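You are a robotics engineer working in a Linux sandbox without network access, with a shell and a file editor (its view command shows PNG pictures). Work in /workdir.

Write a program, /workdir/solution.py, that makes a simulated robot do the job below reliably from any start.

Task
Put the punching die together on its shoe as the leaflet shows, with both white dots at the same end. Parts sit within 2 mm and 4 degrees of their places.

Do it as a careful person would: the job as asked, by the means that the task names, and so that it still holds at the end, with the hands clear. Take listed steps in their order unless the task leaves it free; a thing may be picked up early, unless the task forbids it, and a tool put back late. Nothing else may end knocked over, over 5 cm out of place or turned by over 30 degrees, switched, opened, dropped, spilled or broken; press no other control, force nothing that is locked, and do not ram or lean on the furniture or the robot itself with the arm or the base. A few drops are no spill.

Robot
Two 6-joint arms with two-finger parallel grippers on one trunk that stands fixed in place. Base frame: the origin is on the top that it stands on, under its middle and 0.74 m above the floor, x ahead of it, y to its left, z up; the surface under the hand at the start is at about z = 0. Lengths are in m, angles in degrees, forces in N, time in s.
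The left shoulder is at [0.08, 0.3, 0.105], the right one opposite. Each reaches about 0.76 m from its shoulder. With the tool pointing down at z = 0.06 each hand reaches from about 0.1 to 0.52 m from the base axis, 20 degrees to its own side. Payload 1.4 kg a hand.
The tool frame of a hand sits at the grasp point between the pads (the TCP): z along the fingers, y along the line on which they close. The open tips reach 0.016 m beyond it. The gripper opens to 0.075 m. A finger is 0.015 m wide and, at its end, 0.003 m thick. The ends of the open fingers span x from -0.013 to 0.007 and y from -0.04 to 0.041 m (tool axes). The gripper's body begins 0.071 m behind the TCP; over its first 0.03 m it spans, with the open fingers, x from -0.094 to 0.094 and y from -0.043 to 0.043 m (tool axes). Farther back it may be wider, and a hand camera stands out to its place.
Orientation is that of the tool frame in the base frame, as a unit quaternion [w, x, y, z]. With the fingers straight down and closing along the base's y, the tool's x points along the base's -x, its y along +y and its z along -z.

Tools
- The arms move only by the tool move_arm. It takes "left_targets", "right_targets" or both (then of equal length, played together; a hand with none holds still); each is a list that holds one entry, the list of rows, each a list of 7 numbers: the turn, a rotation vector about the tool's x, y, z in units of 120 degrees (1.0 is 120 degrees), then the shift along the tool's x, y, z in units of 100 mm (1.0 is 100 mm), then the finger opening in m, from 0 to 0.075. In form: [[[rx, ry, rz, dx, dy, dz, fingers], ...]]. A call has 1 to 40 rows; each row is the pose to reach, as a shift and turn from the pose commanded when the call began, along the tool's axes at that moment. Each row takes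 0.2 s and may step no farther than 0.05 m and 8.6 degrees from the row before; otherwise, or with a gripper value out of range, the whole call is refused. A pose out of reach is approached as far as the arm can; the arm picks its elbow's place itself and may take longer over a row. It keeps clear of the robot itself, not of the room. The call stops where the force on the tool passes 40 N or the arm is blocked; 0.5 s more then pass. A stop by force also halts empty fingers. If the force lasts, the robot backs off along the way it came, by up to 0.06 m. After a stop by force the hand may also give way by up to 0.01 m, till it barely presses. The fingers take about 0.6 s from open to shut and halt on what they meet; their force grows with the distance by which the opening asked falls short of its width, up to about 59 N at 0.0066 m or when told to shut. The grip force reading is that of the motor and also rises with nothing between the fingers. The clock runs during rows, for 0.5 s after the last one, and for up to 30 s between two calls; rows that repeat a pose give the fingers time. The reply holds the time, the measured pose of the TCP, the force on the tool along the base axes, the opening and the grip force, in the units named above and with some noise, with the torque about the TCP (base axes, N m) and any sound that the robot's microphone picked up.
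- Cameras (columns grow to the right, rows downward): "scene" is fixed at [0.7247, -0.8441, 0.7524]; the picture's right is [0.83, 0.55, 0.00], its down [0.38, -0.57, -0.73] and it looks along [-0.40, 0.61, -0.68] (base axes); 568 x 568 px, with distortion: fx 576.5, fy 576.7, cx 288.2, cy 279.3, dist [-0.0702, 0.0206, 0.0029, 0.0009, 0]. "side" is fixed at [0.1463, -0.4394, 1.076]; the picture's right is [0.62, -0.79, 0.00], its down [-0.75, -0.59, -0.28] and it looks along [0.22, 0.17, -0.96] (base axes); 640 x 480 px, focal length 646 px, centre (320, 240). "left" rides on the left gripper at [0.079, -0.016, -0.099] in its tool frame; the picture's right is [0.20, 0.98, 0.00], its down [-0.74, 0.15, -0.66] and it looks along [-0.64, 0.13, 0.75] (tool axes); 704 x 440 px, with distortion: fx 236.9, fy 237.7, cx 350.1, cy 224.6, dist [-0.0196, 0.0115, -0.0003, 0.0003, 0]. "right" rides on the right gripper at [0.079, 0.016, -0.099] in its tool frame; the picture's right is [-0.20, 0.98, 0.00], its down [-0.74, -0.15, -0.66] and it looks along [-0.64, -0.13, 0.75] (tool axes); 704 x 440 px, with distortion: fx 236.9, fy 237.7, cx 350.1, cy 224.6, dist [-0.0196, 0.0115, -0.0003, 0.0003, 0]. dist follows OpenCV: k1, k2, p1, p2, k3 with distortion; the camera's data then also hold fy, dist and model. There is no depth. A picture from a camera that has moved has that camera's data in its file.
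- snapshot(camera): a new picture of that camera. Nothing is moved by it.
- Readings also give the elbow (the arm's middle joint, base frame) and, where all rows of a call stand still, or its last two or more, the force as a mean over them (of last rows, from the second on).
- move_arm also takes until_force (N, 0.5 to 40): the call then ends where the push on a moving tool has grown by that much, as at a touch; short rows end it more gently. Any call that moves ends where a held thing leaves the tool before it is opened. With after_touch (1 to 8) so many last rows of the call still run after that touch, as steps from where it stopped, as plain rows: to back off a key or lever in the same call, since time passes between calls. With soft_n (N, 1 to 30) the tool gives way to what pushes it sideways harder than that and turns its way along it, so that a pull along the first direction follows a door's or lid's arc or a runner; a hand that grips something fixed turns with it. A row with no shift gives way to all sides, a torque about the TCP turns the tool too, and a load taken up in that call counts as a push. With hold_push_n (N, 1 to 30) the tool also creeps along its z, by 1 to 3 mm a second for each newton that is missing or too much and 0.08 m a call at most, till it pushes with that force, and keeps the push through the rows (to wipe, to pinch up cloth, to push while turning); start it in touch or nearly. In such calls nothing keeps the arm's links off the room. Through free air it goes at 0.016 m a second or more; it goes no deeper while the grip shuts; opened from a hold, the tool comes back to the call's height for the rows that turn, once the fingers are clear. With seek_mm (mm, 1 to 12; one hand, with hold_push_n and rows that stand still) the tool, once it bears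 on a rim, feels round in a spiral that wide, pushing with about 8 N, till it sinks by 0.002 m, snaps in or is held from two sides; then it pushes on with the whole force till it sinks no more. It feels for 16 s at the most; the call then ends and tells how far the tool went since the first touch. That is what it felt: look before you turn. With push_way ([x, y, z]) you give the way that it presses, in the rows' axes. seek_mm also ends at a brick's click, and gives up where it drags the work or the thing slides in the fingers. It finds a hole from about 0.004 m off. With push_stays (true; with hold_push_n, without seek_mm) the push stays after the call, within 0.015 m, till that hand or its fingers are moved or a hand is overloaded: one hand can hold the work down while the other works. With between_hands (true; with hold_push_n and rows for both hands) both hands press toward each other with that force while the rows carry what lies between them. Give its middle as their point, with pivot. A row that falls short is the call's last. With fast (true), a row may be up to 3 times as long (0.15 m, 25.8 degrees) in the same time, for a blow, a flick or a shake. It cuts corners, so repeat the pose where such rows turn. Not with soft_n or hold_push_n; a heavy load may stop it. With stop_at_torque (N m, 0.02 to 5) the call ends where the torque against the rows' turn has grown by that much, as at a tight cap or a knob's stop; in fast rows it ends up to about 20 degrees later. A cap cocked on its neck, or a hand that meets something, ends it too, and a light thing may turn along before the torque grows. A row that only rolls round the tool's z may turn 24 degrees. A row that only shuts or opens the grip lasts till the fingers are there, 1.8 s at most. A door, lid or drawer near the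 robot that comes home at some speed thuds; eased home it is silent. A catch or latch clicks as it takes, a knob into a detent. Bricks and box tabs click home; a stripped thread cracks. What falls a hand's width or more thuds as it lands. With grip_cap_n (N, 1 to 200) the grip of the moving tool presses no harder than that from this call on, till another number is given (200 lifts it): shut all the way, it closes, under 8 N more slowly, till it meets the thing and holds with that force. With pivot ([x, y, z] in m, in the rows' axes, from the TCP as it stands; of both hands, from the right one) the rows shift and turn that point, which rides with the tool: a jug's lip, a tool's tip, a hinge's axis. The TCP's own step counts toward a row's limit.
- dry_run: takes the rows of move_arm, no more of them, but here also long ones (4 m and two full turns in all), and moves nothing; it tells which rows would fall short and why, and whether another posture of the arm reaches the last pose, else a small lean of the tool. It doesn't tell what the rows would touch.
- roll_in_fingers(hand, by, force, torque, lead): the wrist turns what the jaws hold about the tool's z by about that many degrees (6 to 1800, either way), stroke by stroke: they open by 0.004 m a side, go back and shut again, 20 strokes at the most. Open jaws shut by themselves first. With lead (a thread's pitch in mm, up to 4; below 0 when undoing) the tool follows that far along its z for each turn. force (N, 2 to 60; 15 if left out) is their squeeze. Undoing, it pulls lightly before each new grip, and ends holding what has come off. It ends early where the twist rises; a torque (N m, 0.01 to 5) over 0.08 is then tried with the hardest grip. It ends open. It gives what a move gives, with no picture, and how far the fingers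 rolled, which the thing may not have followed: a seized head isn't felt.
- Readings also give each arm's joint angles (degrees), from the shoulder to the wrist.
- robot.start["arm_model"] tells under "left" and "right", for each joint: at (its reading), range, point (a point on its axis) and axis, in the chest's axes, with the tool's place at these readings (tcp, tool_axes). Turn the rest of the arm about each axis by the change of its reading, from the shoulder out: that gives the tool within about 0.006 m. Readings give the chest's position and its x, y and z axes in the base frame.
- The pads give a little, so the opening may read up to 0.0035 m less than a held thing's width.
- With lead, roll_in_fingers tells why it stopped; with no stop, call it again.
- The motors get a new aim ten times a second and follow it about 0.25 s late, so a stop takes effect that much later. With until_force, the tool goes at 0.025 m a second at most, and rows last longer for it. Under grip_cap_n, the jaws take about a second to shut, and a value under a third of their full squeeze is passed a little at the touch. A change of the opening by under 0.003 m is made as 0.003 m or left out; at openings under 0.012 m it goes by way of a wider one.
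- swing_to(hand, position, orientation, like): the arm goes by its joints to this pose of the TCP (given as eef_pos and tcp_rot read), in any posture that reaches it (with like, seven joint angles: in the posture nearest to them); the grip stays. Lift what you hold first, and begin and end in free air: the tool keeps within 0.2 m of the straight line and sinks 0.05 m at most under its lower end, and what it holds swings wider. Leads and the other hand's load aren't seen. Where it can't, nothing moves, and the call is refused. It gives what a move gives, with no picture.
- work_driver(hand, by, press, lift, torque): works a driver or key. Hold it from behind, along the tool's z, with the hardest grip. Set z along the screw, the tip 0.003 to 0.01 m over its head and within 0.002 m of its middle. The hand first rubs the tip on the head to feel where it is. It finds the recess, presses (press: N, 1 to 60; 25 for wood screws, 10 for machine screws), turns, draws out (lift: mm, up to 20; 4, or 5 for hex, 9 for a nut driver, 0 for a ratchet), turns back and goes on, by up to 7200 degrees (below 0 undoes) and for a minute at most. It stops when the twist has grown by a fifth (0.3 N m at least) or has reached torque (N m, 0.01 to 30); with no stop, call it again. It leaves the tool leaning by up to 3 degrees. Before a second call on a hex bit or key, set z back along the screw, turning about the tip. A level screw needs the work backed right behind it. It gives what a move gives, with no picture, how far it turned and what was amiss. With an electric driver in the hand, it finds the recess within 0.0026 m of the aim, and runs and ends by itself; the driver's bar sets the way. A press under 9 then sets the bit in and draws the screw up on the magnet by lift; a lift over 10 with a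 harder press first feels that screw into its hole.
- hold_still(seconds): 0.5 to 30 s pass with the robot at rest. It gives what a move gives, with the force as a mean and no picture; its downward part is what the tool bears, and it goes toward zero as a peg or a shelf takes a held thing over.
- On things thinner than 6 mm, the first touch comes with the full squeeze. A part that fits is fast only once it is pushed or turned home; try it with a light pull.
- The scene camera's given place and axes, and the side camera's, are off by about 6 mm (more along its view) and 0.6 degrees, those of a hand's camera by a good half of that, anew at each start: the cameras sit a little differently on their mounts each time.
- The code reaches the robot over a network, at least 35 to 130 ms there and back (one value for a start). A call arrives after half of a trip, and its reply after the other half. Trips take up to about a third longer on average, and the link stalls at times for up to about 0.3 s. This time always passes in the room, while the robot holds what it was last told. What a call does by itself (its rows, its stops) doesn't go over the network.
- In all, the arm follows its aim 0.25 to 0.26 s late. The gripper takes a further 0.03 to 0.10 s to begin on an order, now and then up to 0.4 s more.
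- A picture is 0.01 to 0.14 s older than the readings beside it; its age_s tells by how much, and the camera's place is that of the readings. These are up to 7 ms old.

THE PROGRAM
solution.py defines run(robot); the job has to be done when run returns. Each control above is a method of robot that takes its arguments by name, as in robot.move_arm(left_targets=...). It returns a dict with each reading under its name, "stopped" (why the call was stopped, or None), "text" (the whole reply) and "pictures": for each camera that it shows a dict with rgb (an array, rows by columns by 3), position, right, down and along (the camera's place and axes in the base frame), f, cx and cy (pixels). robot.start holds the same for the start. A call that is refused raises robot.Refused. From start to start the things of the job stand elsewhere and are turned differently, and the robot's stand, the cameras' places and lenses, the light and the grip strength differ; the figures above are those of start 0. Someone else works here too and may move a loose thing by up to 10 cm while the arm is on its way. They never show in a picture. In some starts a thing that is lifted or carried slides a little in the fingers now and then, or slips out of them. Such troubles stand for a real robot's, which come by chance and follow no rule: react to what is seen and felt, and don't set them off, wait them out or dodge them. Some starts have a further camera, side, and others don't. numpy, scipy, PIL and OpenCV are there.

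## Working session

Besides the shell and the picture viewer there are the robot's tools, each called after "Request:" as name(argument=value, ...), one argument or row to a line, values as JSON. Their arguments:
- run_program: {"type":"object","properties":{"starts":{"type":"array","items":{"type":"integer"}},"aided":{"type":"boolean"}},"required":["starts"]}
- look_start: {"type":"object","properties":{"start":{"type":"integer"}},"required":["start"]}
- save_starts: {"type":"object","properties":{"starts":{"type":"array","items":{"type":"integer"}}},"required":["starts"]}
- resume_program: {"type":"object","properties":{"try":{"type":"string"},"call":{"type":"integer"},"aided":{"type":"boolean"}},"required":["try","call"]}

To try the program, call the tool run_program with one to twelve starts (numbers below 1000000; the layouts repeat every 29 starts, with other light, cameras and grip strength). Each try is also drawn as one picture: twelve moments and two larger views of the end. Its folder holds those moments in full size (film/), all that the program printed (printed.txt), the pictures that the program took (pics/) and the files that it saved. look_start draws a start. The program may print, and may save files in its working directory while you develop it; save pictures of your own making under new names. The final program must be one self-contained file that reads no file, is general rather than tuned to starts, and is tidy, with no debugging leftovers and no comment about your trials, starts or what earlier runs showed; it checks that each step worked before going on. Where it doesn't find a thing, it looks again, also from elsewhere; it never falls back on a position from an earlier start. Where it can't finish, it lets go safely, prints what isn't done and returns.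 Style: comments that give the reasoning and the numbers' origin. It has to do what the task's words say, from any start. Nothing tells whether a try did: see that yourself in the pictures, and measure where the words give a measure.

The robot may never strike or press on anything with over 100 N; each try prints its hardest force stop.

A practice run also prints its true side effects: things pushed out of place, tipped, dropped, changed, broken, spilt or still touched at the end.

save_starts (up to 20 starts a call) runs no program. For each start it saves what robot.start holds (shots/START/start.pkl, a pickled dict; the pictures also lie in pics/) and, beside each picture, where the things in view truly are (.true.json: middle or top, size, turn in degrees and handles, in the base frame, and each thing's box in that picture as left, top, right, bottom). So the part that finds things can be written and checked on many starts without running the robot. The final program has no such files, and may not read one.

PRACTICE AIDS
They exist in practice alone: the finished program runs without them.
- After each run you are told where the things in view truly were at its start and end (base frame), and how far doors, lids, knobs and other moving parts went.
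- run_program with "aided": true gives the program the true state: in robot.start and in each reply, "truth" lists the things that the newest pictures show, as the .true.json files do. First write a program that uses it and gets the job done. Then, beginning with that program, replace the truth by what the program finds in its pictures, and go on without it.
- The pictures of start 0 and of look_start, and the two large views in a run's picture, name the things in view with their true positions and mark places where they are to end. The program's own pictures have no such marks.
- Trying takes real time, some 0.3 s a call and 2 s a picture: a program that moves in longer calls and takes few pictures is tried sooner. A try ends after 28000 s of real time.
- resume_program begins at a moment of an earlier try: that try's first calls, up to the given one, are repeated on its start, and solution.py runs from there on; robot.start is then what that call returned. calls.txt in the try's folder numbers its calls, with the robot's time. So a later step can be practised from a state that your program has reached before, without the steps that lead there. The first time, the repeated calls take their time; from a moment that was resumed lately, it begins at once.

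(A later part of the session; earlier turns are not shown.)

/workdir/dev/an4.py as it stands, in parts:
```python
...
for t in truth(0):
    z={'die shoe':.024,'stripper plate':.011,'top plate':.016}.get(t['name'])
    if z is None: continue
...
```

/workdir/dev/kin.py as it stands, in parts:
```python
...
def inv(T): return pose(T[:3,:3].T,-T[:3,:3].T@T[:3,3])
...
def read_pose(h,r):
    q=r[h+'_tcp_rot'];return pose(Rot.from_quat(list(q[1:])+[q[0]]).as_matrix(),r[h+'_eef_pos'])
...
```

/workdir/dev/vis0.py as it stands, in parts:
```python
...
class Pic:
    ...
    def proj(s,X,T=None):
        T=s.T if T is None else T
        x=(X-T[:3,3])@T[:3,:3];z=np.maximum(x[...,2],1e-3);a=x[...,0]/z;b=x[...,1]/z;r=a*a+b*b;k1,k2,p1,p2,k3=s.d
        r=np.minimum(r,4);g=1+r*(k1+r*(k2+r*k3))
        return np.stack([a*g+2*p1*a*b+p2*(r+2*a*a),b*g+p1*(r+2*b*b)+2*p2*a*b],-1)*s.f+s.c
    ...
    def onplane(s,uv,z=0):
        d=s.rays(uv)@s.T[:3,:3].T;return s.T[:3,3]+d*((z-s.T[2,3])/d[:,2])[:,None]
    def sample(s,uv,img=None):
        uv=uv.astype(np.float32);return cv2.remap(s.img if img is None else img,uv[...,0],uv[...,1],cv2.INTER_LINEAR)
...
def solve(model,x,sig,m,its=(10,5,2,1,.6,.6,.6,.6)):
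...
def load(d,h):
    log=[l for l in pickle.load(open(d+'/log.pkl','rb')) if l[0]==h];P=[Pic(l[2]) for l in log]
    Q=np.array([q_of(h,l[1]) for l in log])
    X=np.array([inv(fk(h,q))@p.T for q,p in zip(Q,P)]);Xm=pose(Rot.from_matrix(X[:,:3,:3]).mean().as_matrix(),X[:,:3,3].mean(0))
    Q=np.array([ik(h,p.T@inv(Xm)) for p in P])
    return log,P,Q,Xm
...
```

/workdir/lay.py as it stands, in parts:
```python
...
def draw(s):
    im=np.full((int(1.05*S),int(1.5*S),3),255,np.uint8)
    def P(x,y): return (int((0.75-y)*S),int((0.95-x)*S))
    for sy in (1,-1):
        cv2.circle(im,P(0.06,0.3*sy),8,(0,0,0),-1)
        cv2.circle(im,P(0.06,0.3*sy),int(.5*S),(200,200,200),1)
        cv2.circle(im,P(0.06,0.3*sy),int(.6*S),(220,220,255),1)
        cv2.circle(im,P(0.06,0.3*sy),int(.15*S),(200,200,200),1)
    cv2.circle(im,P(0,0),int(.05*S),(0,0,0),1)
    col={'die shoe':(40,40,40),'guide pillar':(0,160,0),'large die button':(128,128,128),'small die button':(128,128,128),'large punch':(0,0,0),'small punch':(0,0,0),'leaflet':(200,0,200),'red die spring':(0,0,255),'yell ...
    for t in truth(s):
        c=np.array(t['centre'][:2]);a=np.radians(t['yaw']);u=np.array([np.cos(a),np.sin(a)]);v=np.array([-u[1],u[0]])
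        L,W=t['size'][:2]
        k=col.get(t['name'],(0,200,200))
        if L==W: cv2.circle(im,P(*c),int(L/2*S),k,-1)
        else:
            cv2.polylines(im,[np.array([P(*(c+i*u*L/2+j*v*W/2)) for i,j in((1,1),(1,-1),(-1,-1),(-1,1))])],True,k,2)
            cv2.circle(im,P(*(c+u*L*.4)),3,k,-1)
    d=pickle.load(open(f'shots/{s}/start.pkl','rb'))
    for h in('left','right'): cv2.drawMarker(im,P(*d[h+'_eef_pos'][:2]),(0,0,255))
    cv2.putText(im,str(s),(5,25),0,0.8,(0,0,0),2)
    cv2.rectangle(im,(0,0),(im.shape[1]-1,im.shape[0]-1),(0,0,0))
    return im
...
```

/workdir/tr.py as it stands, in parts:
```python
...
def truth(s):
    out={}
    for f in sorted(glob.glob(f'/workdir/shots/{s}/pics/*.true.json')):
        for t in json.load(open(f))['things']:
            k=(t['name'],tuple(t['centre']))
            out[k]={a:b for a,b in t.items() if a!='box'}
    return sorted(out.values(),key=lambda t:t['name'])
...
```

View /workdir/v/a.png

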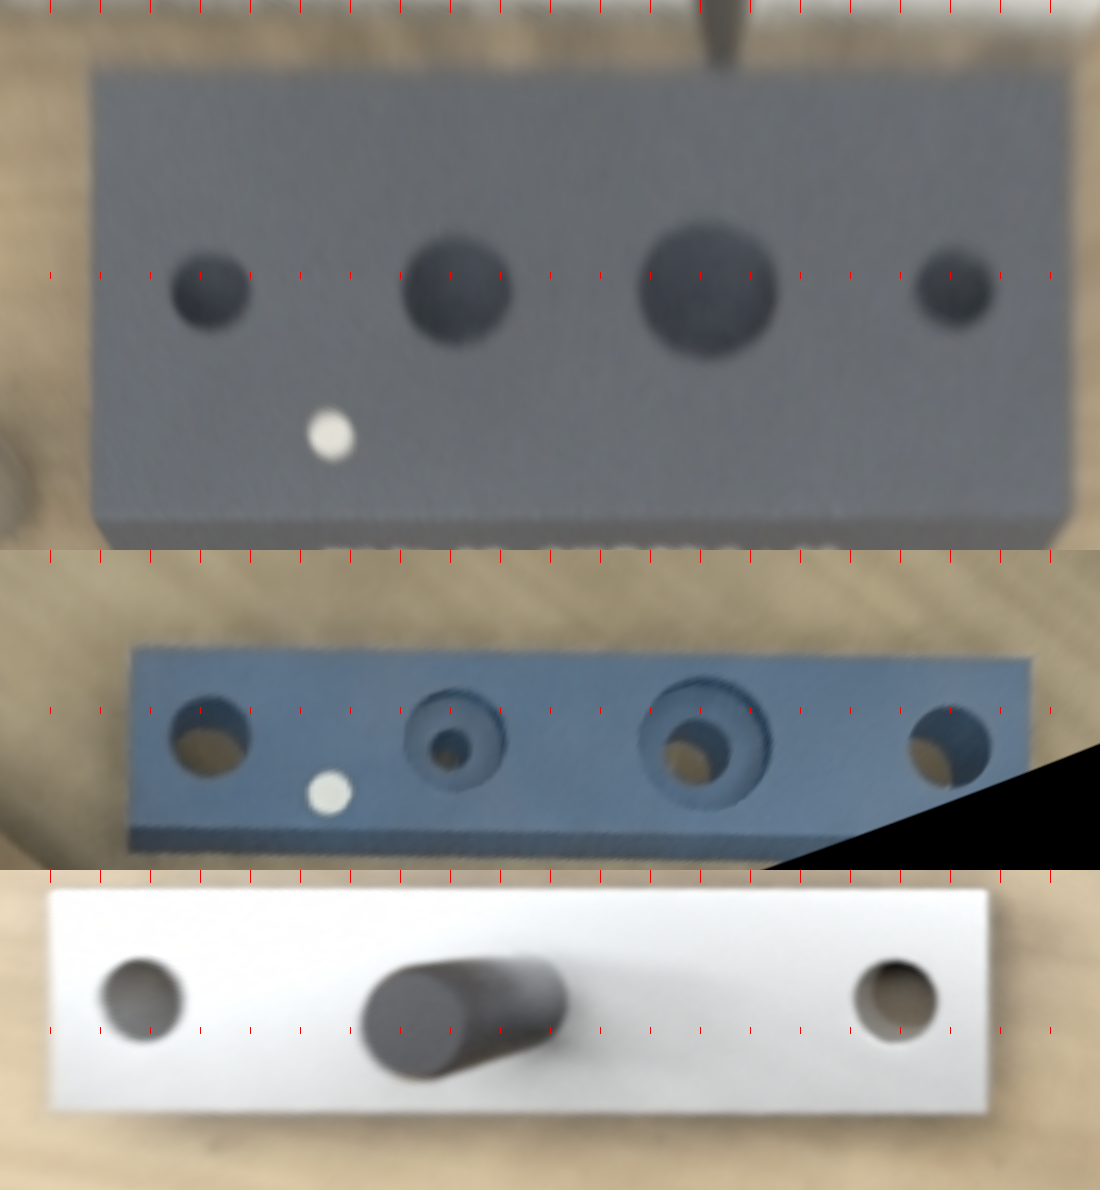

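```bash
mkdir -p /workdir/src; cd /workdir
cat > src/10_basics.py <<'E'
import itertools

import cv2
import numpy as np
from scipy.spatial import ConvexHull
from scipy.spatial.transform import Rotation

MM = 1e-3
DEG = np.pi / 180
UP = np.array([0.0, 0.0, 1.0])


# ---------------------------------------------------------------------------
# Poses: 4 x 4 matrices. Most helpers also take stacks of them.
# ---------------------------------------------------------------------------

def shift(x, y=0.0, z=0.0):
    """A pure translation, from three numbers or from a stack of points."""
    p = np.array([x, y, z]) if np.ndim(x) == 0 else np.asarray(x)
    pose = np.zeros(p.shape[:-1] + (4, 4)) + np.eye(4)
    pose[..., :3, 3] = p
    return pose


def spin(axis, angle):
    """A pure turn about coordinate axis 0, 1 or 2."""
    i, j = (axis + 1) % 3, (axis + 2) % 3
    pose = np.zeros(np.shape(angle) + (4, 4)) + np.eye(4)
    pose[..., i, i] = pose[..., j, j] = np.cos(angle)
    pose[..., j, i] = np.sin(angle)
    pose[..., i, j] = -np.sin(angle)
    return pose


def twist(x):
    """The pose given by a rotation vector x[:3] and a shift x[3:]."""
    x = np.asarray(x, float)
    pose = shift(x[..., 3:])
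    pose[..., :3, :3] = Rotation.from_rotvec(x[..., :3]).as_matrix()
    return pose


def untwist(pose):
    return np.concatenate([Rotation.from_matrix(pose[..., :3, :3]).as_rotvec(), pose[..., :3, 3]], -1)


def inverse(pose):
    out = np.zeros_like(pose) + np.eye(4)
    out[..., :3, :3] = np.swapaxes(pose[..., :3, :3], -1, -2)
    out[..., :3, 3:] = -out[..., :3, :3] @ pose[..., :3, 3:]
    return out


def apply(pose, points):
    """Points (n x 3, or one point) carried by a pose or by each pose of a stack."""
    points = np.asarray(points, float)
    moved = points @ np.swapaxes(pose[..., :3, :3], -1, -2)
    return moved + (pose[..., :3, 3] if points.ndim == 1 else pose[..., None, :3, 3])


def standing(x, y, yaw=0.0, z=0.0):
    return shift(x, y, z) @ spin(2, yaw)


def yaw_of(pose):
    return np.arctan2(pose[..., 1, 0], pose[..., 0, 0])


def lean_of(pose):
    return np.arccos(np.clip(pose[..., 2, 2], -1, 1))


def wrap(angle):
    return (angle + np.pi) % (2 * np.pi) - np.pi


def norm(v):
    return np.linalg.norm(v, axis=-1)


def unit(v):
    return v / np.maximum(norm(v), 1e-12)[..., None]


# ---------------------------------------------------------------------------
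# Arm kinematics. Lengths and limits are those of robot.start["arm_model"];
# the left arm is the right one's mirror image in its readings only.
# ---------------------------------------------------------------------------

SIDE = {"right": 1, "left": -1}
JOINT_AXES = (2, 1, 1, 1, 0, 2)
JOINT_STEPS = np.array([[0, 0, 0], [0.02, 0, 0], [0, 0, 0.264], [-0.06, 0, 0.245], [0, 0, 0.0739], [0, 0, 0]])
WRIST_TO_TCP = np.array([0.044, 0, 0.1664])
ELBOW_BEND = np.arctan2(0.06, 0.245)


def arm_base(hand):
    return np.array([0.06, -0.3 * SIDE[hand], 0.105])


def link_poses(hand, q):
    pose, poses = shift(arm_base(hand)), []
    for j, axis in enumerate(JOINT_AXES):
        pose = pose @ shift(JOINT_STEPS[j]) @ spin(axis, q[..., j])
        poses.append(pose)
    return poses


def forward(hand, q):
    return link_poses(hand, q)[5] @ shift(WRIST_TO_TCP)


def joints_for(hand, tool):
    """Closed-form inverse kinematics, elbow up; NaN where the pose is out of reach."""
    wrist = apply(tool, -WRIST_TO_TCP) - arm_base(hand)
    q1 = np.arctan2(wrist[..., 1], wrist[..., 0])
    m = spin(2, -q1) @ tool
    pitch = np.arctan2(m[..., 0, 2], m[..., 2, 2]) % (2 * np.pi)
    q5 = -np.arcsin(np.clip(m[..., 1, 2], -1, 1))
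    q6 = np.arctan2(m[..., 1, 0], m[..., 1, 1])
    upper, fore, last = norm(JOINT_STEPS[2:5])
    r = norm(wrist[..., :2]) - JOINT_STEPS[1, 0] - last * np.sin(pitch)
    z = wrist[..., 2] - last * np.cos(pitch)
    cosine = (r * r + z * z - upper ** 2 - fore ** 2) / (2 * upper * fore)
    bend = np.arccos(np.where(abs(cosine) < 1, cosine, np.nan))
    q2 = np.arctan2(r, z) - np.arctan2(fore * np.sin(bend), upper + fore * cosine)
    q3 = bend + ELBOW_BEND
    return np.stack([q1, q2, q3, pitch - q2 - q3, q5, q6], -1)


def jacobian(hand, q):
    """Turn and shift of the TCP (base axes) for each joint's unit turn."""
    links = link_poses(hand, q)
    tcp = apply(links[5], WRIST_TO_TCP)
    axes = np.array([link[:3, axis] for link, axis in zip(links, JOINT_AXES)])
    return np.hstack([axes, np.cross(axes, tcp - np.array([link[:3, 3] for link in links]))]).T


def tool_pose(point, heading, pitch):
    """The tool at a point with its jaws level, fingers leaning by pitch toward the heading."""
    return shift(np.asarray(point, float)) @ spin(2, heading) @ spin(1, np.pi - pitch)


E
cat > src/20_solids.py <<'E'
# ---------------------------------------------------------------------------
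# Solids: convex bodies that give edges to look for, hide other edges and
# have to be kept clear of.
# ---------------------------------------------------------------------------

class Solid:
    def __init__(self, points, planes=None):
        self.points = np.array(points, float)
        if planes is None:
            planes = np.unique(ConvexHull(self.points).equations.round(6), axis=0)
        self.planes = planes
        self.centre = (self.points.min(0) + self.points.max(0)) / 2
        self.radius = norm(self.points - self.centre).max()

    def distance(self, points):
        """Signed distance; beside an edge or corner it errs on the short side."""
        return (points @ self.planes[:, :3].T + self.planes[:, 3]).max(-1)

    def hides(self, eye, points, grow):
        """Whether the body, grown by that much, lies between the eye and each point."""
        start = eye @ self.planes[:, :3].T + self.planes[:, 3] - grow
        rate = (points - eye) @ self.planes[:, :3].T
        t = -start / np.where(abs(rate) < 1e-12, 1e-12, rate)
        enter = np.where(rate < 0, t, 0).max(1)
        leave = np.where(rate < 0, 1, t).min(1)
        return enter < np.minimum(leave, 1)

    def edges(self, eye):
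        """The outline as seen from the eye: start and end points of its pieces."""
        ahead = unit(self.centre - eye)
        across = unit(np.cross(ahead, np.eye(3)[np.argmin(abs(ahead))]))
        rays = self.points - eye
        flat = rays @ np.array([across, np.cross(ahead, across)]).T / np.maximum(rays @ ahead, 1e-3)[:, None]
        ring = self.points[cv2.convexHull(flat.astype(np.float32), returnPoints=False)[:, 0]]
        return ring, np.roll(ring, -1, 0)


class Box(Solid):
    def __init__(self, length, width, z0, z1, x=0.0):
        self.low, self.high = np.array([x - length / 2, -width / 2, z0]), np.array([x + length / 2, width / 2, z1])
        super().__init__(list(itertools.product(*zip(self.low, self.high))))

    def distance(self, points):
        out = np.maximum(self.low - points, points - self.high)
        return norm(np.maximum(out, 0)) + np.minimum(out.max(-1), 0)

    def edges(self, eye):
        """Every edge that borders a face turned to the eye."""
        facing = np.where(self.points == self.low, eye < self.low, eye > self.high)
        pairs = [(i, i | bit) for axis, bit in enumerate((4, 2, 1)) for i in range(8)
                 if not i & bit and np.delete(facing[i], axis).any()]
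        return self.points[[i for i, _ in pairs]], self.points[[j for _, j in pairs]]


def circle(radius, z, x=0.0, y=0.0, count=48):
    a = np.arange(count) * 2 * np.pi / count
    return np.c_[x + radius * np.cos(a), y + radius * np.sin(a), np.full(count, z)]


class Cylinder(Solid):
    def __init__(self, diameter, z0, z1, bevel=0.0):
        self.r, self.z0, self.z1 = diameter / 2, z0, z1
        profile = [(self.r - bevel, z0), (self.r, z0 + bevel), (self.r, z1 - bevel), (self.r - bevel, z1)]
        sides = np.c_[circle(1, 0, count=16), np.full(16, -self.r)]
        super().__init__(np.vstack([circle(r, z) for r, z in dict.fromkeys(profile)]),
                         np.vstack([sides, [0, 0, 1, -z1], [0, 0, -1, z0]]))

    def distance(self, points):
        side = norm(points[..., :2]) - self.r
        end = np.maximum(self.z0 - points[..., 2], points[..., 2] - self.z1)
        return np.hypot(np.maximum(side, 0), np.maximum(end, 0)) + np.minimum(np.maximum(side, end), 0)


E
cat > dev/edge0.py <<'E'
exec(open('/workdir/src/10_basics.py').read());exec(open('/workdir/src/20_solids.py').read())
import pickle,sys
from vis0 import Pic
import __main__;__main__.Pic=Pic
sys.path.insert(0,'/workdir');from tr import truth
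np.set_printoptions(precision=2,suppress=True,linewidth=200)
def resample(a,b,step):
    L=norm(b-a);cum=np.r_[0,np.cumsum(L)];s=np.arange(step/2,cum[-1],step);i=np.searchsorted(cum,s)-1
    t=unit(b-a)[i];return a[i]+t*(s-cum[i])[:,None],t
CH=np.array([[.33,.34,.33],[1.2,-1.2,0],[0,1,-1]],np.float32)
from scipy.ndimage import gaussian_filter1d
def measure(p,X,t,R,pol=0):
    uv=p.proj(X);d=unit(p.proj(X+t*1e-4)-uv);n=np.c_[d[:,1],-d[:,0]]
    s=np.arange(-R-2,R+2.01,.5)
    g=uv[:,None,None]+n[:,None,None]*s[None,:,None,None]+d[:,None,None]*np.array([-1,0,1])[None,None,:,None]
    v=p.sample(g.reshape(len(X),-1,2)).reshape(len(X),-1,3,3).mean(2)@CH.T
    dv=gaussian_filter1d(v,1.2,axis=1,order=1)*2;m=norm(dv)
    sc=m*np.exp(-.5*(s/R)**2);pk=np.zeros_like(m,bool);pk[:,4:-4]=((m[:,1:-1]>=m[:,:-2])&(m[:,1:-1]>m[:,2:]))[:,3:-3]
    k=np.argmax(sc*pk,1);i=np.arange(len(X));k=np.clip(k,1,len(s)-2);a,b,c=m[i,k-1],m[i,k],m[i,k+1]
    off=s[k]+.5*.5*(a-c)/np.minimum(a-2*b+c,-1e-6)
    return uv+n*off[:,None],n,b*pk[i,k]
E
cd dev; cat > dims.py <<'E'
from edge0 import *
C=pickle.load(open('C.pkl','rb'))
# dims in mm
def shapes(name,d):
    d=d*MM
    if name=='die shoe': return [Box(d[0],d[1],0,d[2])],[(-d[3],0,d[4],d[2]),(d[3],0,d[4],d[2]),(-d[5],0,d[6],d[2]),(d[7],0,d[8],d[2]),(d[9],d[10],d[11],d[2])]
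    if name=='stripper plate': return [Box(d[0],d[1],0,d[2])],[(-d[3],0,d[4],d[2]),(d[3],0,d[4],d[2]),(-d[5],0,d[6],d[2]),(d[7],0,d[8],d[2]),(d[9],d[10],d[11],d[2]),(-d[5],0,d[12],d[14]),(d[7],0,d[13],d[14])]
    if name=='top plate': return [Box(d[0],d[1],0,d[2]),Cylinder(d[5],d[2],d[6])],[(-d[3],0,d[4],d[2]),(d[3],0,d[4],d[2])]
    if 'punch' in name: return [Cylinder(d[0],d[1],d[2]),Cylinder(d[3],0,d[1],.5*MM)],[]
    if 'pillar' in name: return [Cylinder(d[0],.03,d[1],1*MM)],[]
    return [Cylinder(d[0],0,d[1],0 if 'spring' in name else 1*MM)],[(0,0,d[2],d[3])]
D0={'die shoe':[196,90,24,74,16.4,25,22,25,28,-50,-29,9.5],'stripper plate':[180,36,11,74,16.5,25,20.5,25,26.5,-50,-11,9,8.5,13.5,8],'top plate':[184,44,18,74,16.5,20,46],
'small punch':[18,38,46,8],'large punch':[24,38,46,13],'guide pillar':[16,116],'small die button':[21,28,9,27.5],'large die button':[27,28,14,27.5],'spacer collar':[27,14,17,13.5],'red die spring':[19,28,9,28],'yellow die spring':[25,28,14,28]}
def samples(sol,rings,eye,step):
    P=[];T=[]
    for s in sol:
        x,t=resample(*s.edges(eye),step);ok=np.ones(len(x),bool)
        for o in sol:
            if o is not s: ok&=~o.hides(eye,x,1*MM)
        P.append(x[ok]);T.append(t[ok])
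    for x0,y0,dia,z in rings:
        c=circle(dia/2,z,x0,y0);x,t=resample(c,np.roll(c,-1,0),step/1.5);ok=np.ones(len(x),bool)
        for o in sol[1:]: ok&=~o.hides(eye,x,1*MM)
        P.append(x[ok]);T.append(t[ok])
    return np.vstack(P),np.vstack(T)
from scipy.spatial import cKDTree
G=np.array([cv2.cvtColor(p.rgb,cv2.COLOR_RGB2GRAY) for p in C]);grip=cv2.dilate((np.percentile(G,85,axis=0)<95).astype(np.uint8),np.ones((25,25)))
for t in truth(0):
    nm=t['name']
    if nm not in D0: continue
    d=np.array(D0[nm],float);T0=standing(*t['centre'][:2],t['yaw']*DEG);views=[]
    for p in C:
        c=apply(T0,[0,0,t['centre'][2]]);uv=p.proj(c);dist=norm(c-p.T[:3,3])
        if 30<uv[0]<670 and 20<uv[1]<400 and not grip[int(uv[1]),int(uv[0])] and (c-p.T[:3,3])@p.T[:3,2]>0: views.append((dist,p))
    views=[v[1] for v in sorted(views,key=lambda v:v[0])[:16]];Ts=[T0.copy() for v in views]
    big=t['size'][0]>.1;sig=np.r_[[.2*DEG]*2,2*DEG if big else 1e-6,[8*MM]*2,1.5*MM]
    for it,R in enumerate((9,7,5,3,3,2,2,2,2)):
        Hd=np.eye(len(d))/1.5**2;gd=(np.array(D0[nm])-d)/1.5**2;sol,rings=shapes(nm,d);alt=[shapes(nm,d+e*.05) for e in np.eye(len(d))];rs=[]
        for k,p in enumerate(views):
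            eye=apply(inverse(Ts[k]),p.T[:3,3]);step=norm(eye)/237*2.5
            x,tt=samples(sol,rings,eye,step);uv=p.proj(apply(Ts[k],x));ok=(uv>6).all(1)&(uv<[697,433]).all(1);x,tt,uv=x[ok],tt[ok],uv[ok]
            ok=grip[uv[:,1].astype(int),uv[:,0].astype(int)]==0;x,tt,uv=x[ok],tt[ok],uv[ok]
            if len(x)<10: continue
            e,n,m=measure(p,apply(Ts[k],x),tt@Ts[k][:3,:3].T,R);r=((e-uv)*n).sum(1)
            w=np.minimum(m/6,1)**2/(1+(r/(R*.25))**2)**2/.5**2
            J=np.array([((p.proj(apply(Ts[k]@twist(v*1e-6),x))-uv)*n).sum(1)*1e6 for v in np.eye(6)]).T
            A=J.T@(J*w[:,None])+np.diag(sig**-2);g=J.T@(w*r)-untwist(inverse(T0)@Ts[k])/sig**2
            if it>3:
                # nearest-point derivative by dims
                def pts(s): return np.vstack([o.points for o in s[0]]+[circle(q[2]/2,q[3],q[0],q[1]) for q in s[1]])
                def curve(s):
                    a=[];b=[]
                    for o in s[0]: u,v=o.edges(eye);a.append(u);b.append(v)
                    for q in s[1]: u=circle(q[2]/2,q[3],q[0],q[1]);a.append(u);b.append(np.roll(u,-1,0))
                    return np.vstack(a),np.vstack(b)
                def near(s):
                    a,b=curve(s);ab=b-a;u=np.clip(((x[:,None]-a)*ab).sum(2)/(ab*ab).sum(1),0,1);q=a+u[...,None]*ab;return q[np.arange(len(x)),norm(q-x[:,None]).argmin(1)]
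                Jd=np.array([((p.proj(apply(Ts[k],near(s)))-uv)*n).sum(1)/.05 for s in alt]).T
                B=J.T@(Jd*w[:,None]);Hd+=Jd.T@(Jd*w[:,None])-B.T@np.linalg.solve(A,B);gd+=Jd.T@(w*r)-B.T@np.linalg.solve(A,g)
            Ts[k]=Ts[k]@twist(np.linalg.solve(A,g));rs.append(np.median(abs(r[m>3])))
        if it>3:
            fix=np.eye(len(d))[0]*(1e6 if big else 0);d+=np.linalg.solve(Hd+np.diag(fix),gd)
    print(nm,d,'res',np.median(rs).round(2),'z',np.round([np.mean([T[2,3] for T in Ts])*1e3,np.std([T[2,3] for T in Ts])*1e3],1))
E
time python3 dims.py
```

```text
die shoe [196.    90.35  23.24  74.11  15.51  24.95  21.72  25.1   27.62 -49.93 -28.61   8.4 ] res 0.13 z [1.1 1.2]
guide pillar [ 15.87 115.85] res 0.15 z [-0.2  0.3]
guide pillar [ 15.92 116.19] res 0.19 z [-0.2  0.7]
large die button [26.95 28.61 13.77 27.58] res 0.79 z [0.1 0.6]
large punch [23.29 35.64 45.58 12.61] res 0.68 z [-0.   0.3]
red die spring [18.7  27.87  9.17 28.04] res 0.87 z [0.  0.3]
small die button [21.07 27.68  9.14 27.69] res 0.77 z [0.  0.2]
small punch [17.46 35.61 45.32  7.71] res 0.14 z [0.1 0.6]
spacer collar [26.73 13.26 16.87 13.19] res 0.88 z [-0.   0.3]
spacer collar [26.82 13.26 17.05 12.91] res 0.86 z [0.  0.5]
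stripper plate [180.    36.14  10.64  74.04  15.9   25.11  20.73  25.03  26.83 -50.08 -10.84   8.33   8.02  12.99   7.76] res 0.31 z [0.8 1.1]
top plate [184.    42.97  18.33  74.07  16.29  19.75  45.03] res 0.62 z [0.5 1.9]
yellow die spring [25.01 27.12 13.9  27.14] res 0.89 z [-0.   0.2]
real	0m25.766s
user	0m24.924s
sys	0m0.746s
```

```bash
cd /workdir/dev; cat >> edge0.py <<'E'
def best_shift(p,X,t,R):
    if not hasattr(p,'gx'):
        v=cv2.GaussianBlur(p.img@CH.T,(0,0),.8);p.gx=cv2.Sobel(v,-1,1,0,scale=1/8);p.gy=cv2.Sobel(v,-1,0,1,scale=1/8)
    uv=p.proj(X);d=unit(p.proj(X+t*1e-4)-uv);n=np.c_[d[:,1],-d[:,0]].astype(np.float32)
    S=np.array([(a,b) for a in range(-R,R+1) for b in range(-R,R+1)]);g=uv[None]+S[:,None]
    gx,gy=p.sample(g,p.gx),p.sample(g,p.gy)
    m=norm(gx*n[:,:1]+gy*n[:,1:]);m2=norm(gx*n[:,1:]-gy*n[:,:1]);sc=((m-m2)/(m+m2+5)).mean(1)
    return S[sc.argmax()],sc.max()
E
python3 - <<'E'
s=open('dims.py').read()
s=s.replace("enumerate((9,7,5,3,3,2,2,2,2))","enumerate((5,4,3,3,2,2,2,2,2,2))")
s=s.replace("            e,n,m=measure(","""            if it==0:
                sh,sc=best_shift(p,apply(Ts[k],x),tt@Ts[k][:3,:3].T,18);c=apply(Ts[k],x.mean(0));Ts[k]=shift(p.onplane(p.proj(c)+sh,c[2])[0]-c)@Ts[k];continue
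            e,n,m=measure(""")
s=s.replace("    print(nm,d,","""    for k in (0,2):
        p=views[k];eye=apply(inverse(Ts[k]),p.T[:3,3]);x,tt=samples(sol,rings,eye,norm(eye)/237*2.5);uv=p.proj(apply(Ts[k],x));c=uv.mean(0);z=220/np.ptp(uv,axis=0).max()
        M=np.array([[z,0,130-z*c[0]],[0,z,130-z*c[1]]]);im=cv2.warpAffine(p.rgb,M,(260,260),flags=cv2.INTER_CUBIC)
        for u in uv: cv2.circle(im,tuple(np.round(M@np.r_[u,1]).astype(int)),1,(0,255,0),-1)
        IM.append(im)
    print(nm,d,""").replace("for t in truth(0):","IM=[]\nfor t in truth(0):")
s+="IM+=IM[:2];cv2.imwrite('/workdir/v/a.png',np.vstack([np.hstack(IM[i:i+7]) for i in range(0,28,7)])[...,::-1])\n"
s=s.replace("[18,38,46,8]","[18,36,46,8]").replace("[24,38,46,13]","[24,36,46,13]")
open('dims.py','w').write(s)
E
python3 dims.py
```

```text
die shoe [196.    90.24  23.31  74.08  15.6   24.95  21.75  25.1   27.67 -49.89 -28.61   8.42] res 0.13 z [1.2 0.5]
guide pillar [ 15.67 116.45] res 0.17 z [-0.4  0.8]
guide pillar [ 15.69 116.19] res 0.16 z [-0.5  1.1]
large die button [27.5  28.72 13.17 27.21] res 0.2 z [0.  0.5]
large punch [23.37 35.56 45.48 12.76] res 0.19 z [0.1 0.4]
red die spring [19.48 27.59  9.14 27.39] res 0.11 z [0.1 0.9]
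small die button [21.83 27.9   8.06 26.87] res 0.26 z [0.1 0.5]
small punch [17.46 35.48 45.21  7.7 ] res 0.13 z [0.1 0.7]
spacer collar [27.5  14.98 16.17 13.43] res 0.17 z [-0.1  0.6]
spacer collar [27.53 15.09 16.68 14.16] res 0.21 z [-0.1  0.8]
stripper plate [180.    36.16  10.67  74.03  16.08  24.96  20.81  25.06  26.86 -49.98 -10.88   8.19   8.07  13.08   7.72] res 0.07 z [0.8 0.5]
top plate [184.    43.84  17.06  74.04  16.33  19.36  43.29] res 0.14 z [1.4 0.3]
yellow die spring [25.35 27.61 14.14 27.36] res 0.15 z [0.1 1.1]
```

View /workdir/v/a.png

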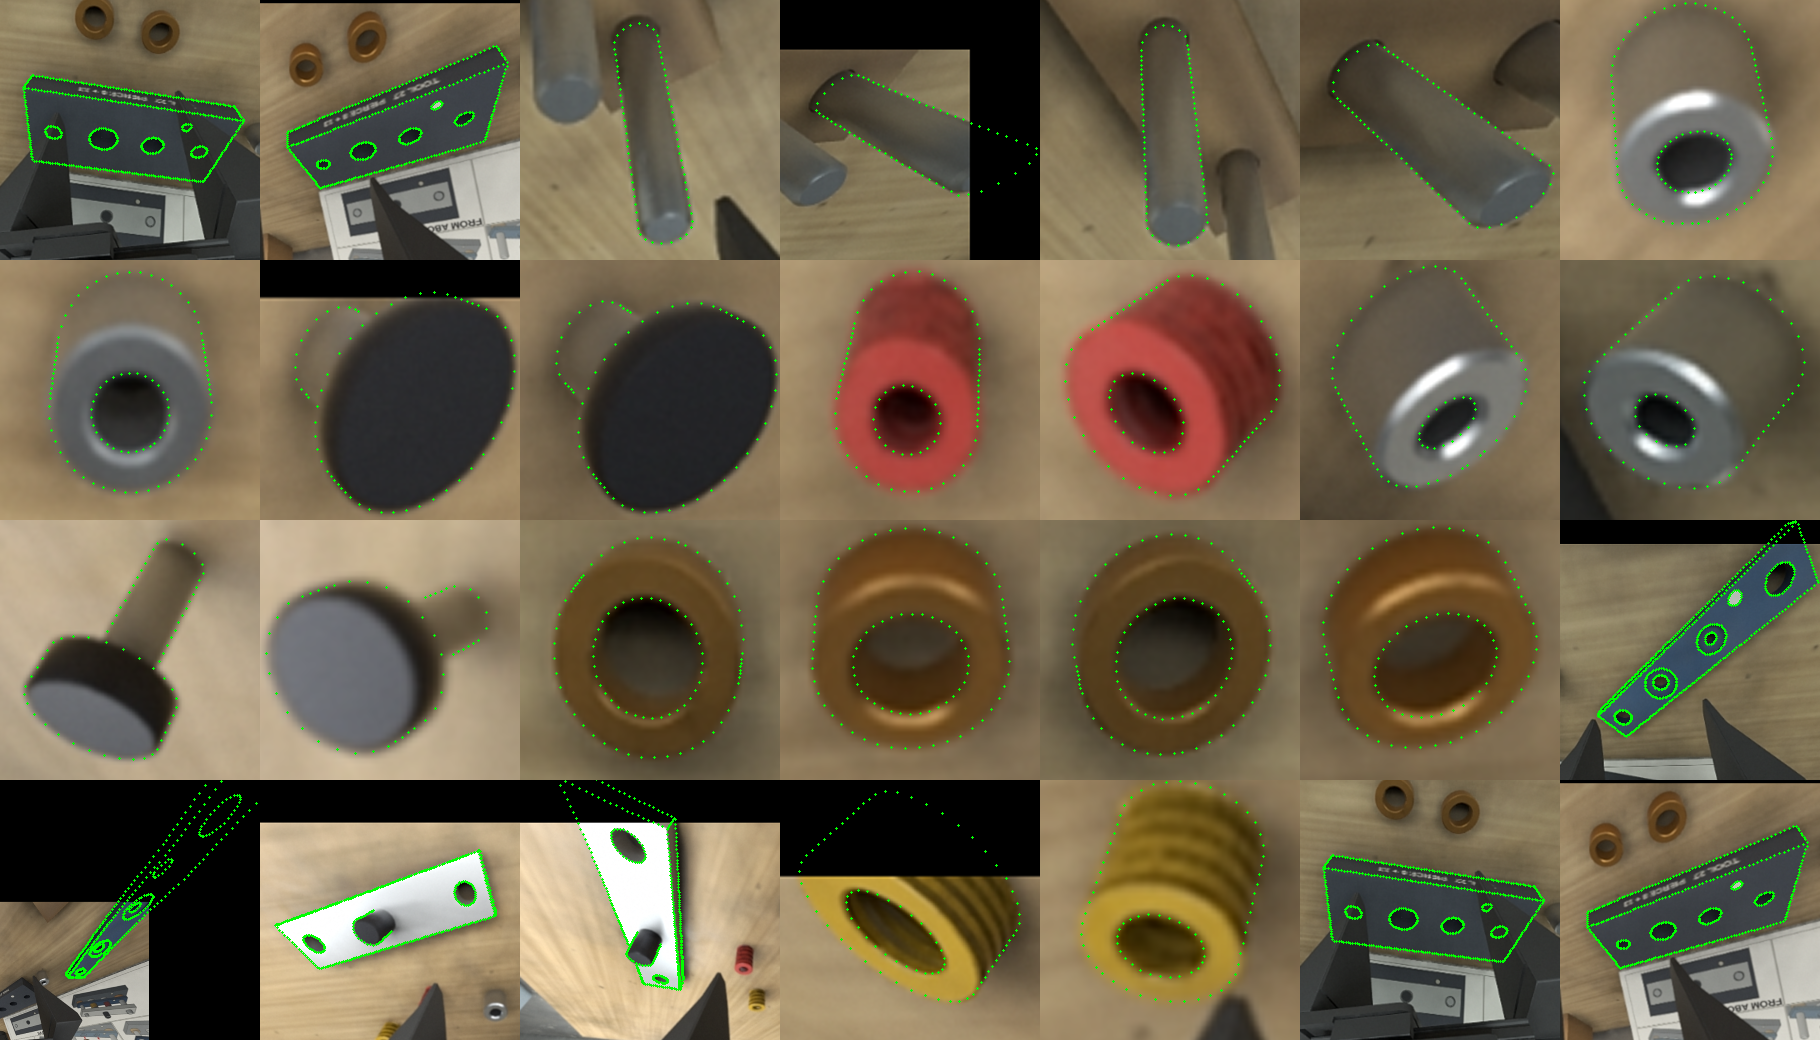

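```bash
cd /workdir/dev; python3 - <<'E'
s=open('edge0.py').read()
s=s.replace("""    v=p.sample(g.reshape(len(X),-1,2)).reshape(len(X),-1,3,3).mean(2)@CH.T
""","""    if not hasattr(p,'lin'): p.lin=(p.img/255)**GAM
    v=p.sample(g.reshape(len(X),-1,2),p.lin).reshape(len(X),-1,3,3).mean(2)
    lev=v.mean(1,keepdims=True)+.003;v=(v*255/GAM*lev**(1/GAM-1))@CH.T
""").replace("def measure","GAM=float(sys.argv[1])\ndef measure")
open('edge0.py','w').write(s)
E
python3 dims.py 2.2;python3 dims.py 1.6
```

```text
die shoe [196.    90.13  23.71  74.02  16.22  25.02  22.26  24.99  28.23 -49.96 -28.61   7.8 ] res 0.09 z [1.2 0.6]
guide pillar [ 15.8  116.54] res 0.14 z [-0.4  0.8]
guide pillar [ 15.79 116.22] res 0.16 z [-0.5  1. ]
large die button [27.53 28.98 13.73 27.21] res 0.21 z [-0.   0.5]
large punch [23.8  35.56 45.45 12.97] res 0.16 z [0.1 0.4]
red die spring [19.93 27.86  9.76 27.68] res 0.1 z [0.1 0.2]
small die button [21.82 27.84  8.58 26.89] res 0.26 z [0.1 0.6]
small punch [17.88 35.43 45.25  7.91] res 0.14 z [0.1 0.5]
spacer collar [27.91 15.07 16.6  13.44] res 0.17 z [-0.1  0.3]
spacer collar [28.02 14.94 17.39 14.3 ] res 0.15 z [-0.1  0.5]
stripper plate [180.    36.14  11.27  73.91  16.51  24.95  20.88  25.02  26.92 -49.93 -10.96   7.85   8.41  13.46   8.12] res 0.07 z [0.7 0.6]
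top plate [184.    43.63  17.22  74.18  16.88  19.92  43.58] res 0.15 z [0.9 0.4]
yellow die spring [25.84 27.95 14.68 27.68] res 0.14 z [0.1 0.4]
die shoe [196.    90.19  23.52  74.05  15.91  24.99  22.01  25.04  27.95 -49.94 -28.6    8.1 ] res 0.1 z [1.2 0.5]
guide pillar [ 15.73 116.47] res 0.15 z [-0.4  0.8]
guide pillar [ 15.74 116.16] res 0.16 z [-0.5  1. ]
large die button [27.52 28.85 13.49 27.21] res 0.2 z [-0.   0.5]
large punch [23.62 35.55 45.43 12.87] res 0.16 z [0.1 0.3]
red die spring [19.71 27.75  9.48 27.57] res 0.09 z [0.1 0.4]
small die button [21.84 27.84  8.34 26.84] res 0.25 z [0.1 0.5]
small punch [17.69 35.45 45.22  7.81] res 0.14 z [0.1 0.5]
spacer collar [27.72 15.02 16.4  13.43] res 0.17 z [-0.1  0.4]
spacer collar [27.78 15.03 17.06 14.26] res 0.19 z [-0.1  0.6]
stripper plate [180.    36.15  10.99  73.97  16.32  24.96  20.84  25.03  26.89 -49.96 -10.91   8.02   8.25  13.28   7.93] res 0.07 z [0.8 0.6]
top plate [184.    43.71  17.16  74.12  16.63  19.69  43.41] res 0.14 z [1.2 0.3]
yellow die spring [25.64 27.77 14.42 27.52] res 0.14 z [0.1 0.7]
```

```bash
cd /workdir
cd dev; python3 -c "
import pickle,numpy as np,cv2
a=pickle.load(open('../runs/007_start58/log.pkl','rb'))
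ims=[]
for i in (24,22):
    print(a[i][1]['right_width'])
    im=(255*np.clip(a[i][2]['rgb']/140,0,1)**.8).astype(np.uint8)[160:440,170:570]
    im=cv2.resize(im,None,fx=2.5,fy=2.5,interpolation=cv2.INTER_CUBIC)
    for x in range(200,570,50): cv2.putText(im,str(x),(int((x-170)*2.5),12),0,.4,(255,0,0));cv2.line(im,(int((x-170)*2.5),0),(int((x-170)*2.5),20),(255,0,0))
    ims.append(im)
cv2.imwrite('../v/a.png',np.vstack(ims)[...,::-1])
print([a[i][1]['right_width'] for i in range(20,25)])
"
```

```text
0.075
0.0199
[0.075, 0.0399, 0.0199, 0.0, 0.075]
```

View /workdir/v/a.png

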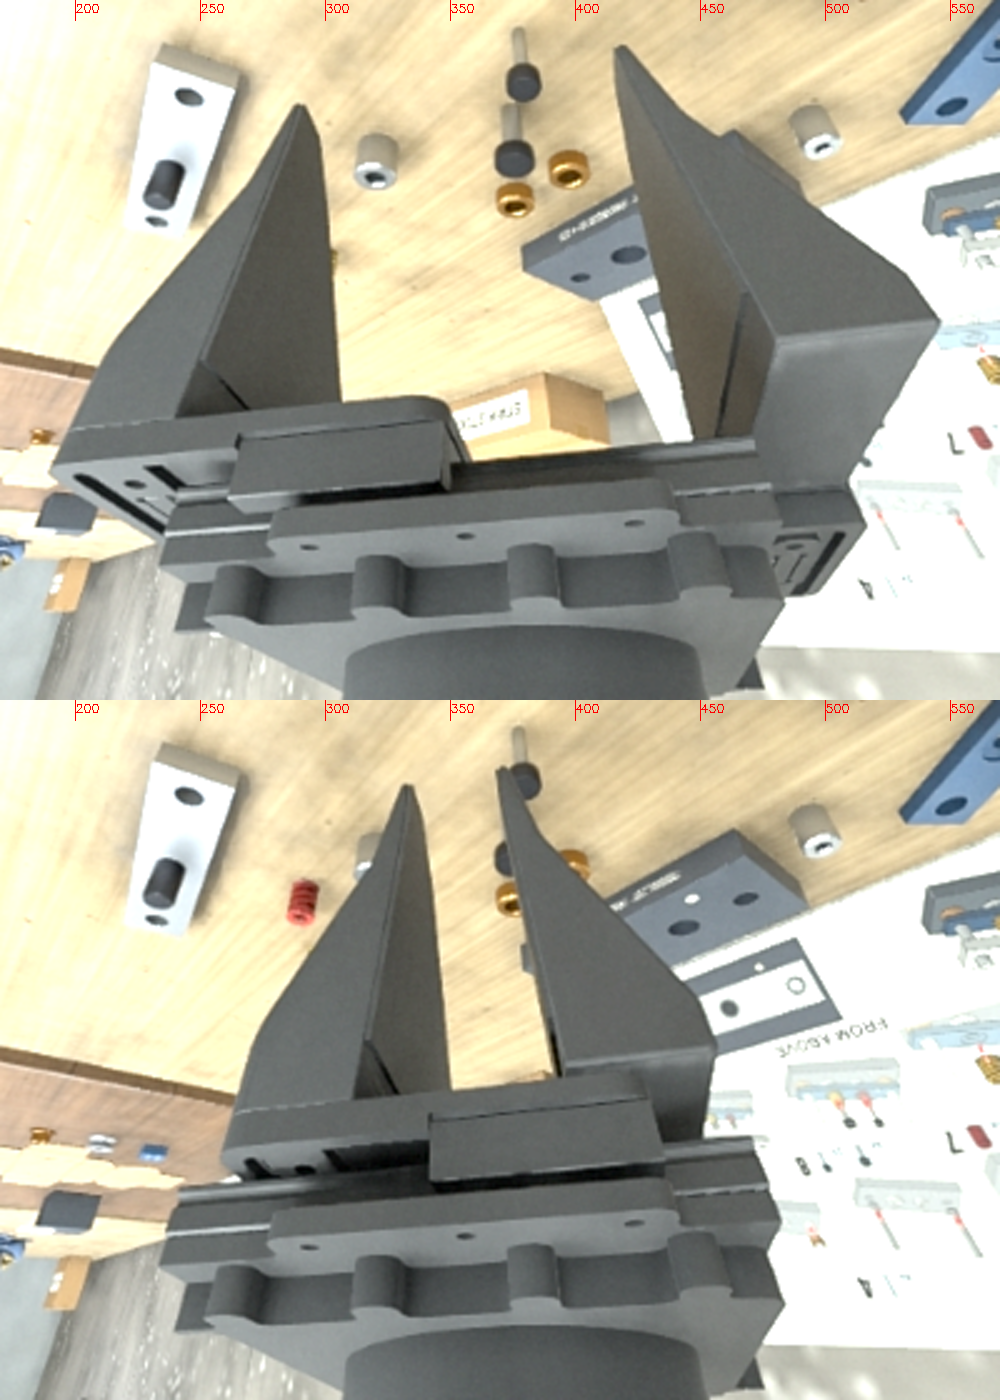

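```bash
cd /workdir/dev; cat > fing.py <<'E'
from vis0 import *
d='../runs/007_start58';log,P,Q,Xm=load(d,'right');T,Tf,x=pickle.load(open(d+'/cal.pkl','rb'));p=P[0]
print(Xm[:3,3]*1e3,(Xm@twist(x[6:12]))[:3,3]*1e3)
def ray(u): return Xm[:3,:3]@p.rays([[170+(u[0]+.5)/2.5-.5,160+(u[1]+.5)/2.5-.5]])[0]
for nm,s,a,b in (('tip',-1,(299,105),(407,85)),('tipback',-1,(318,135),(423,118)),('knee',-1,(253,172),(372,148)),('shoulder',-1,(120,338),(266,318)),('obase',-1,(75,430),(235,413)),('ibase',-1,(177,418),(353,398)),('bot',-1,(52,470),(222,452)),('notch',-1,(203,358),(367,340)),
 ('tip',1,(622,45),(503,66)),('knee',1,(680,127),(541,135)),('shoulder',1,(905,275),(697,295)),('corner',1,(940,322),(716,345)),('icorner',1,(778,338),(568,362))):
    ra,rb=ray(a),ray(b);l=np.linalg.lstsq(np.c_[ra,-rb],[0,s*.02755,0],rcond=None)[0];X=Xm[:3,3]+ra*l[0];print(nm,s,(X-[0,s*.0375,0])*1e3)
for nm,s,a in (('back edge',-1,(342,398)),('back edge',-1,(328,230)),('back',1,(693,438)),('back',1,(628,150)),('back',1,(615,70))):
    r=ray(a);print(nm,(Xm[:3,3]+r*(s*.0375-Xm[1,3])/r[1])*1e3)
E
python3 fing.py
python3 -c "
import pickle,numpy as np,cv2
from vis0 import *
out=[]
for s,h in((1,'right'),(24,'right'),(23,'right'),(25,'right')):
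    d=pickle.load(open(f'../shots/{s}/start.pkl','rb'));p=Pic(d['pictures']['scene']);T=read_pose(h,d)
    c0=p.proj((T@[-0.01,0,-.11,1])[:3]);k=2.4;w=100
    M=np.array([[k,0,-k*(c0[0]-w)],[0,k,-k*(c0[1]-w)]])
    im=cv2.warpAffine(p.rgb,M,(480,480),flags=cv2.INTER_CUBIC);im=np.ascontiguousarray((255*(im/255.)**.6).astype(np.uint8))
    def P(x): return tuple(np.round(M@np.r_[p.proj((T@np.r_[x,1])[:3]),1]).astype(int))
    for z in(-.071,-.115): cv2.polylines(im,[np.array([P([-.044+.048*i,.06*j,z]) for i,j in((1,1),(1,-1),(-1,-1),(-1,1))])],True,(255,255,0),1)
    cv2.circle(im,P([.079,.016,-.099]),3,(255,0,0),-1);cv2.circle(im,P([0,0,0]),3,(0,255,0),-1)
    for z in (-.1664,-.24): cv2.circle(im,P([-.044,0,z]),3,(0,255,255),-1)
    for z in (-.1664,-.24): cv2.circle(im,P([-.144,0,z]),3,(0,0,255),-1)
    out.append(im)
cv2.imwrite('../v/a.png',np.vstack([np.hstack(out[:2]),np.hstack(out[2:])])[...,::-1])
"
```

```text
[ 78.45  15.94 -99.58] [  83.14   14.2  -109.75]
tip -1 [ 2.29 -0.4  19.49]
tipback -1 [-7.06  1.28 18.71]
knee -1 [ 1.62 -6.87 -2.9 ]
shoulder -1 [  0.73 -21.98 -41.94]
obase -1 [ -1.26 -24.21 -57.06]
ibase -1 [  1.91  -4.11 -58.46]
bot -1 [ -0.1  -23.78 -63.61]
notch -1 [  2.1   -3.04 -48.81]
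tip 1 [ 2.79  3.04 20.03]
knee 1 [-1.49  8.6  -6.54]
shoulder 1 [  2.35  26.41 -49.01]
corner 1 [  2.35  26.53 -56.49]
icorner 1 [  2.63   6.83 -56.39]
back edge [-50.43 -37.5  -29.43]
back edge [-25.57 -37.5    2.95]
back [-37.91  37.5  -51.26]
back [-12.26  37.5    1.  ]
back [ 0.99 37.5  13.22]
```

View /workdir/v/a.png

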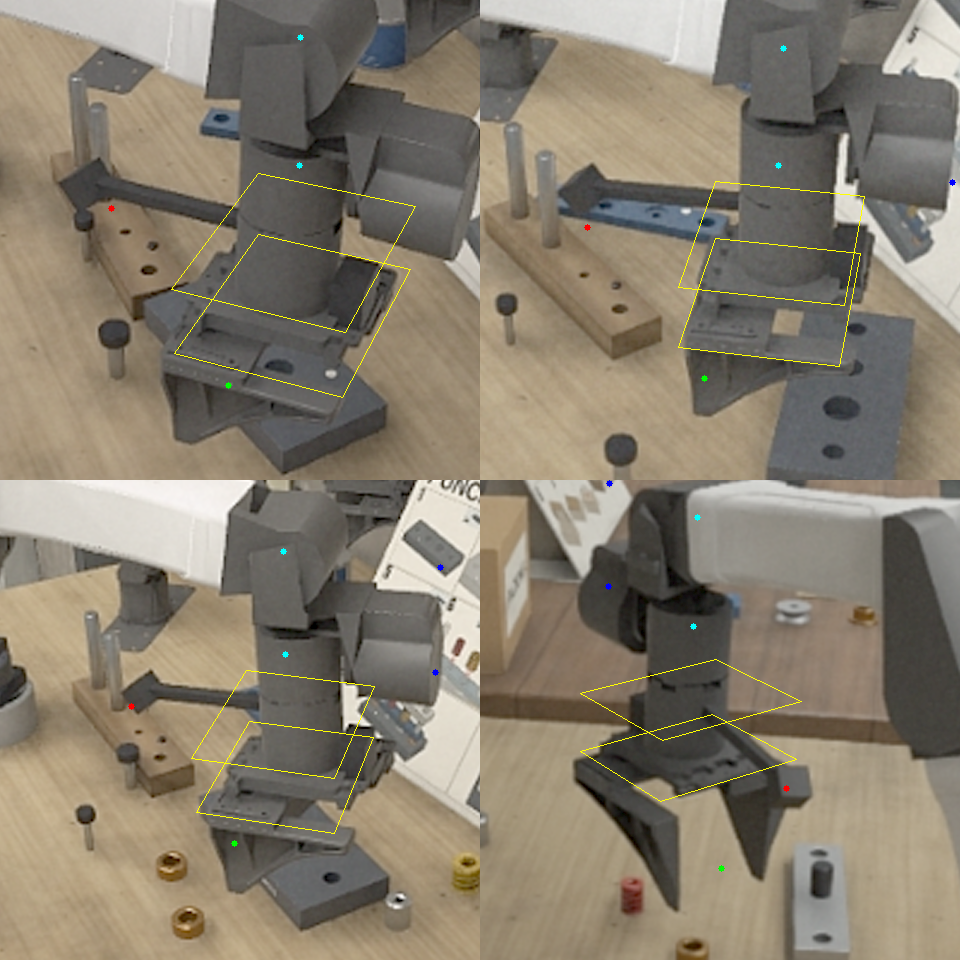

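```bash
cd /workdir/dev; cat > fing2.py <<'E'
from vis0 import *
def tip(p,lin,u0):
    x0,y0=int(u0[0]-22),int(u0[1]-22);g=cv2.resize(lin[y0:y0+70,x0:x0+44],None,fx=4,fy=4,interpolation=cv2.INTER_CUBIC)
    bg=np.median(g[:40]);fg=np.percentile(g[-60:],10)
    if bg<3*fg: return
    n,lab=cv2.connectedComponents((g<(bg+fg)/2).astype(np.uint8));k=np.bincount(lab[-8:][lab[-8:]>0]).argmax();ys,xs=np.nonzero(lab==k)
    top=ys.min()
    if top<4 or (ys==top+12).sum()>36: return
    return np.array([x0+(xs[ys<top+6].mean()+.5)/4-.5,y0+top/4-.5])
R={'left':[],'right':[]}
for s in list(range(31))+[40,58]:
    d=pickle.load(open(f'../shots/{s}/start.pkl','rb'))
    for h in R:
        p=Pic(d['pictures'][h]);m=d['arm_model'][h];T=pose(np.array(m['tool_axes']).T,np.array(m['tcp'])+[0,0,.105]);X=inv(T)@p.T;lin=((p.img/255)**2.2).mean(2)
        u=[tip(p,lin,p.proj(np.array([.003,y,.016]),X)) for y in(-.039,.039)]
        if u[0] is None or u[1] is None: continue
        r=p.rays(u)@X[:3,:3].T;l=np.linalg.lstsq(np.c_[-r[0],r[1]],[0,.078,0],rcond=None)[0];c=X[:3,3]+(r[0]*l[0]+r[1]*l[1])/2
        R[h].append(np.r_[c,X[:3,3],r[1]*l[1]-r[0]*l[0]]*1e3)
for h in R: a=np.array(R[h]);print(h,len(a),np.median(a,0),a.std(0))
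E
python3 fing2.py
```

```text
left 20 [  5.26  -1.34  17.25  78.86 -16.48 -98.75   0.06  78.     0.04] [3.35 2.52 4.74 0.61 0.65 0.1  0.28 0.   0.18]
right 18 [  7.42   1.02  13.2   78.87  16.41 -99.68   0.03  78.     0.02] [4.36 2.4  7.59 0.62 0.62 0.11 0.39 0.01 0.24]
```

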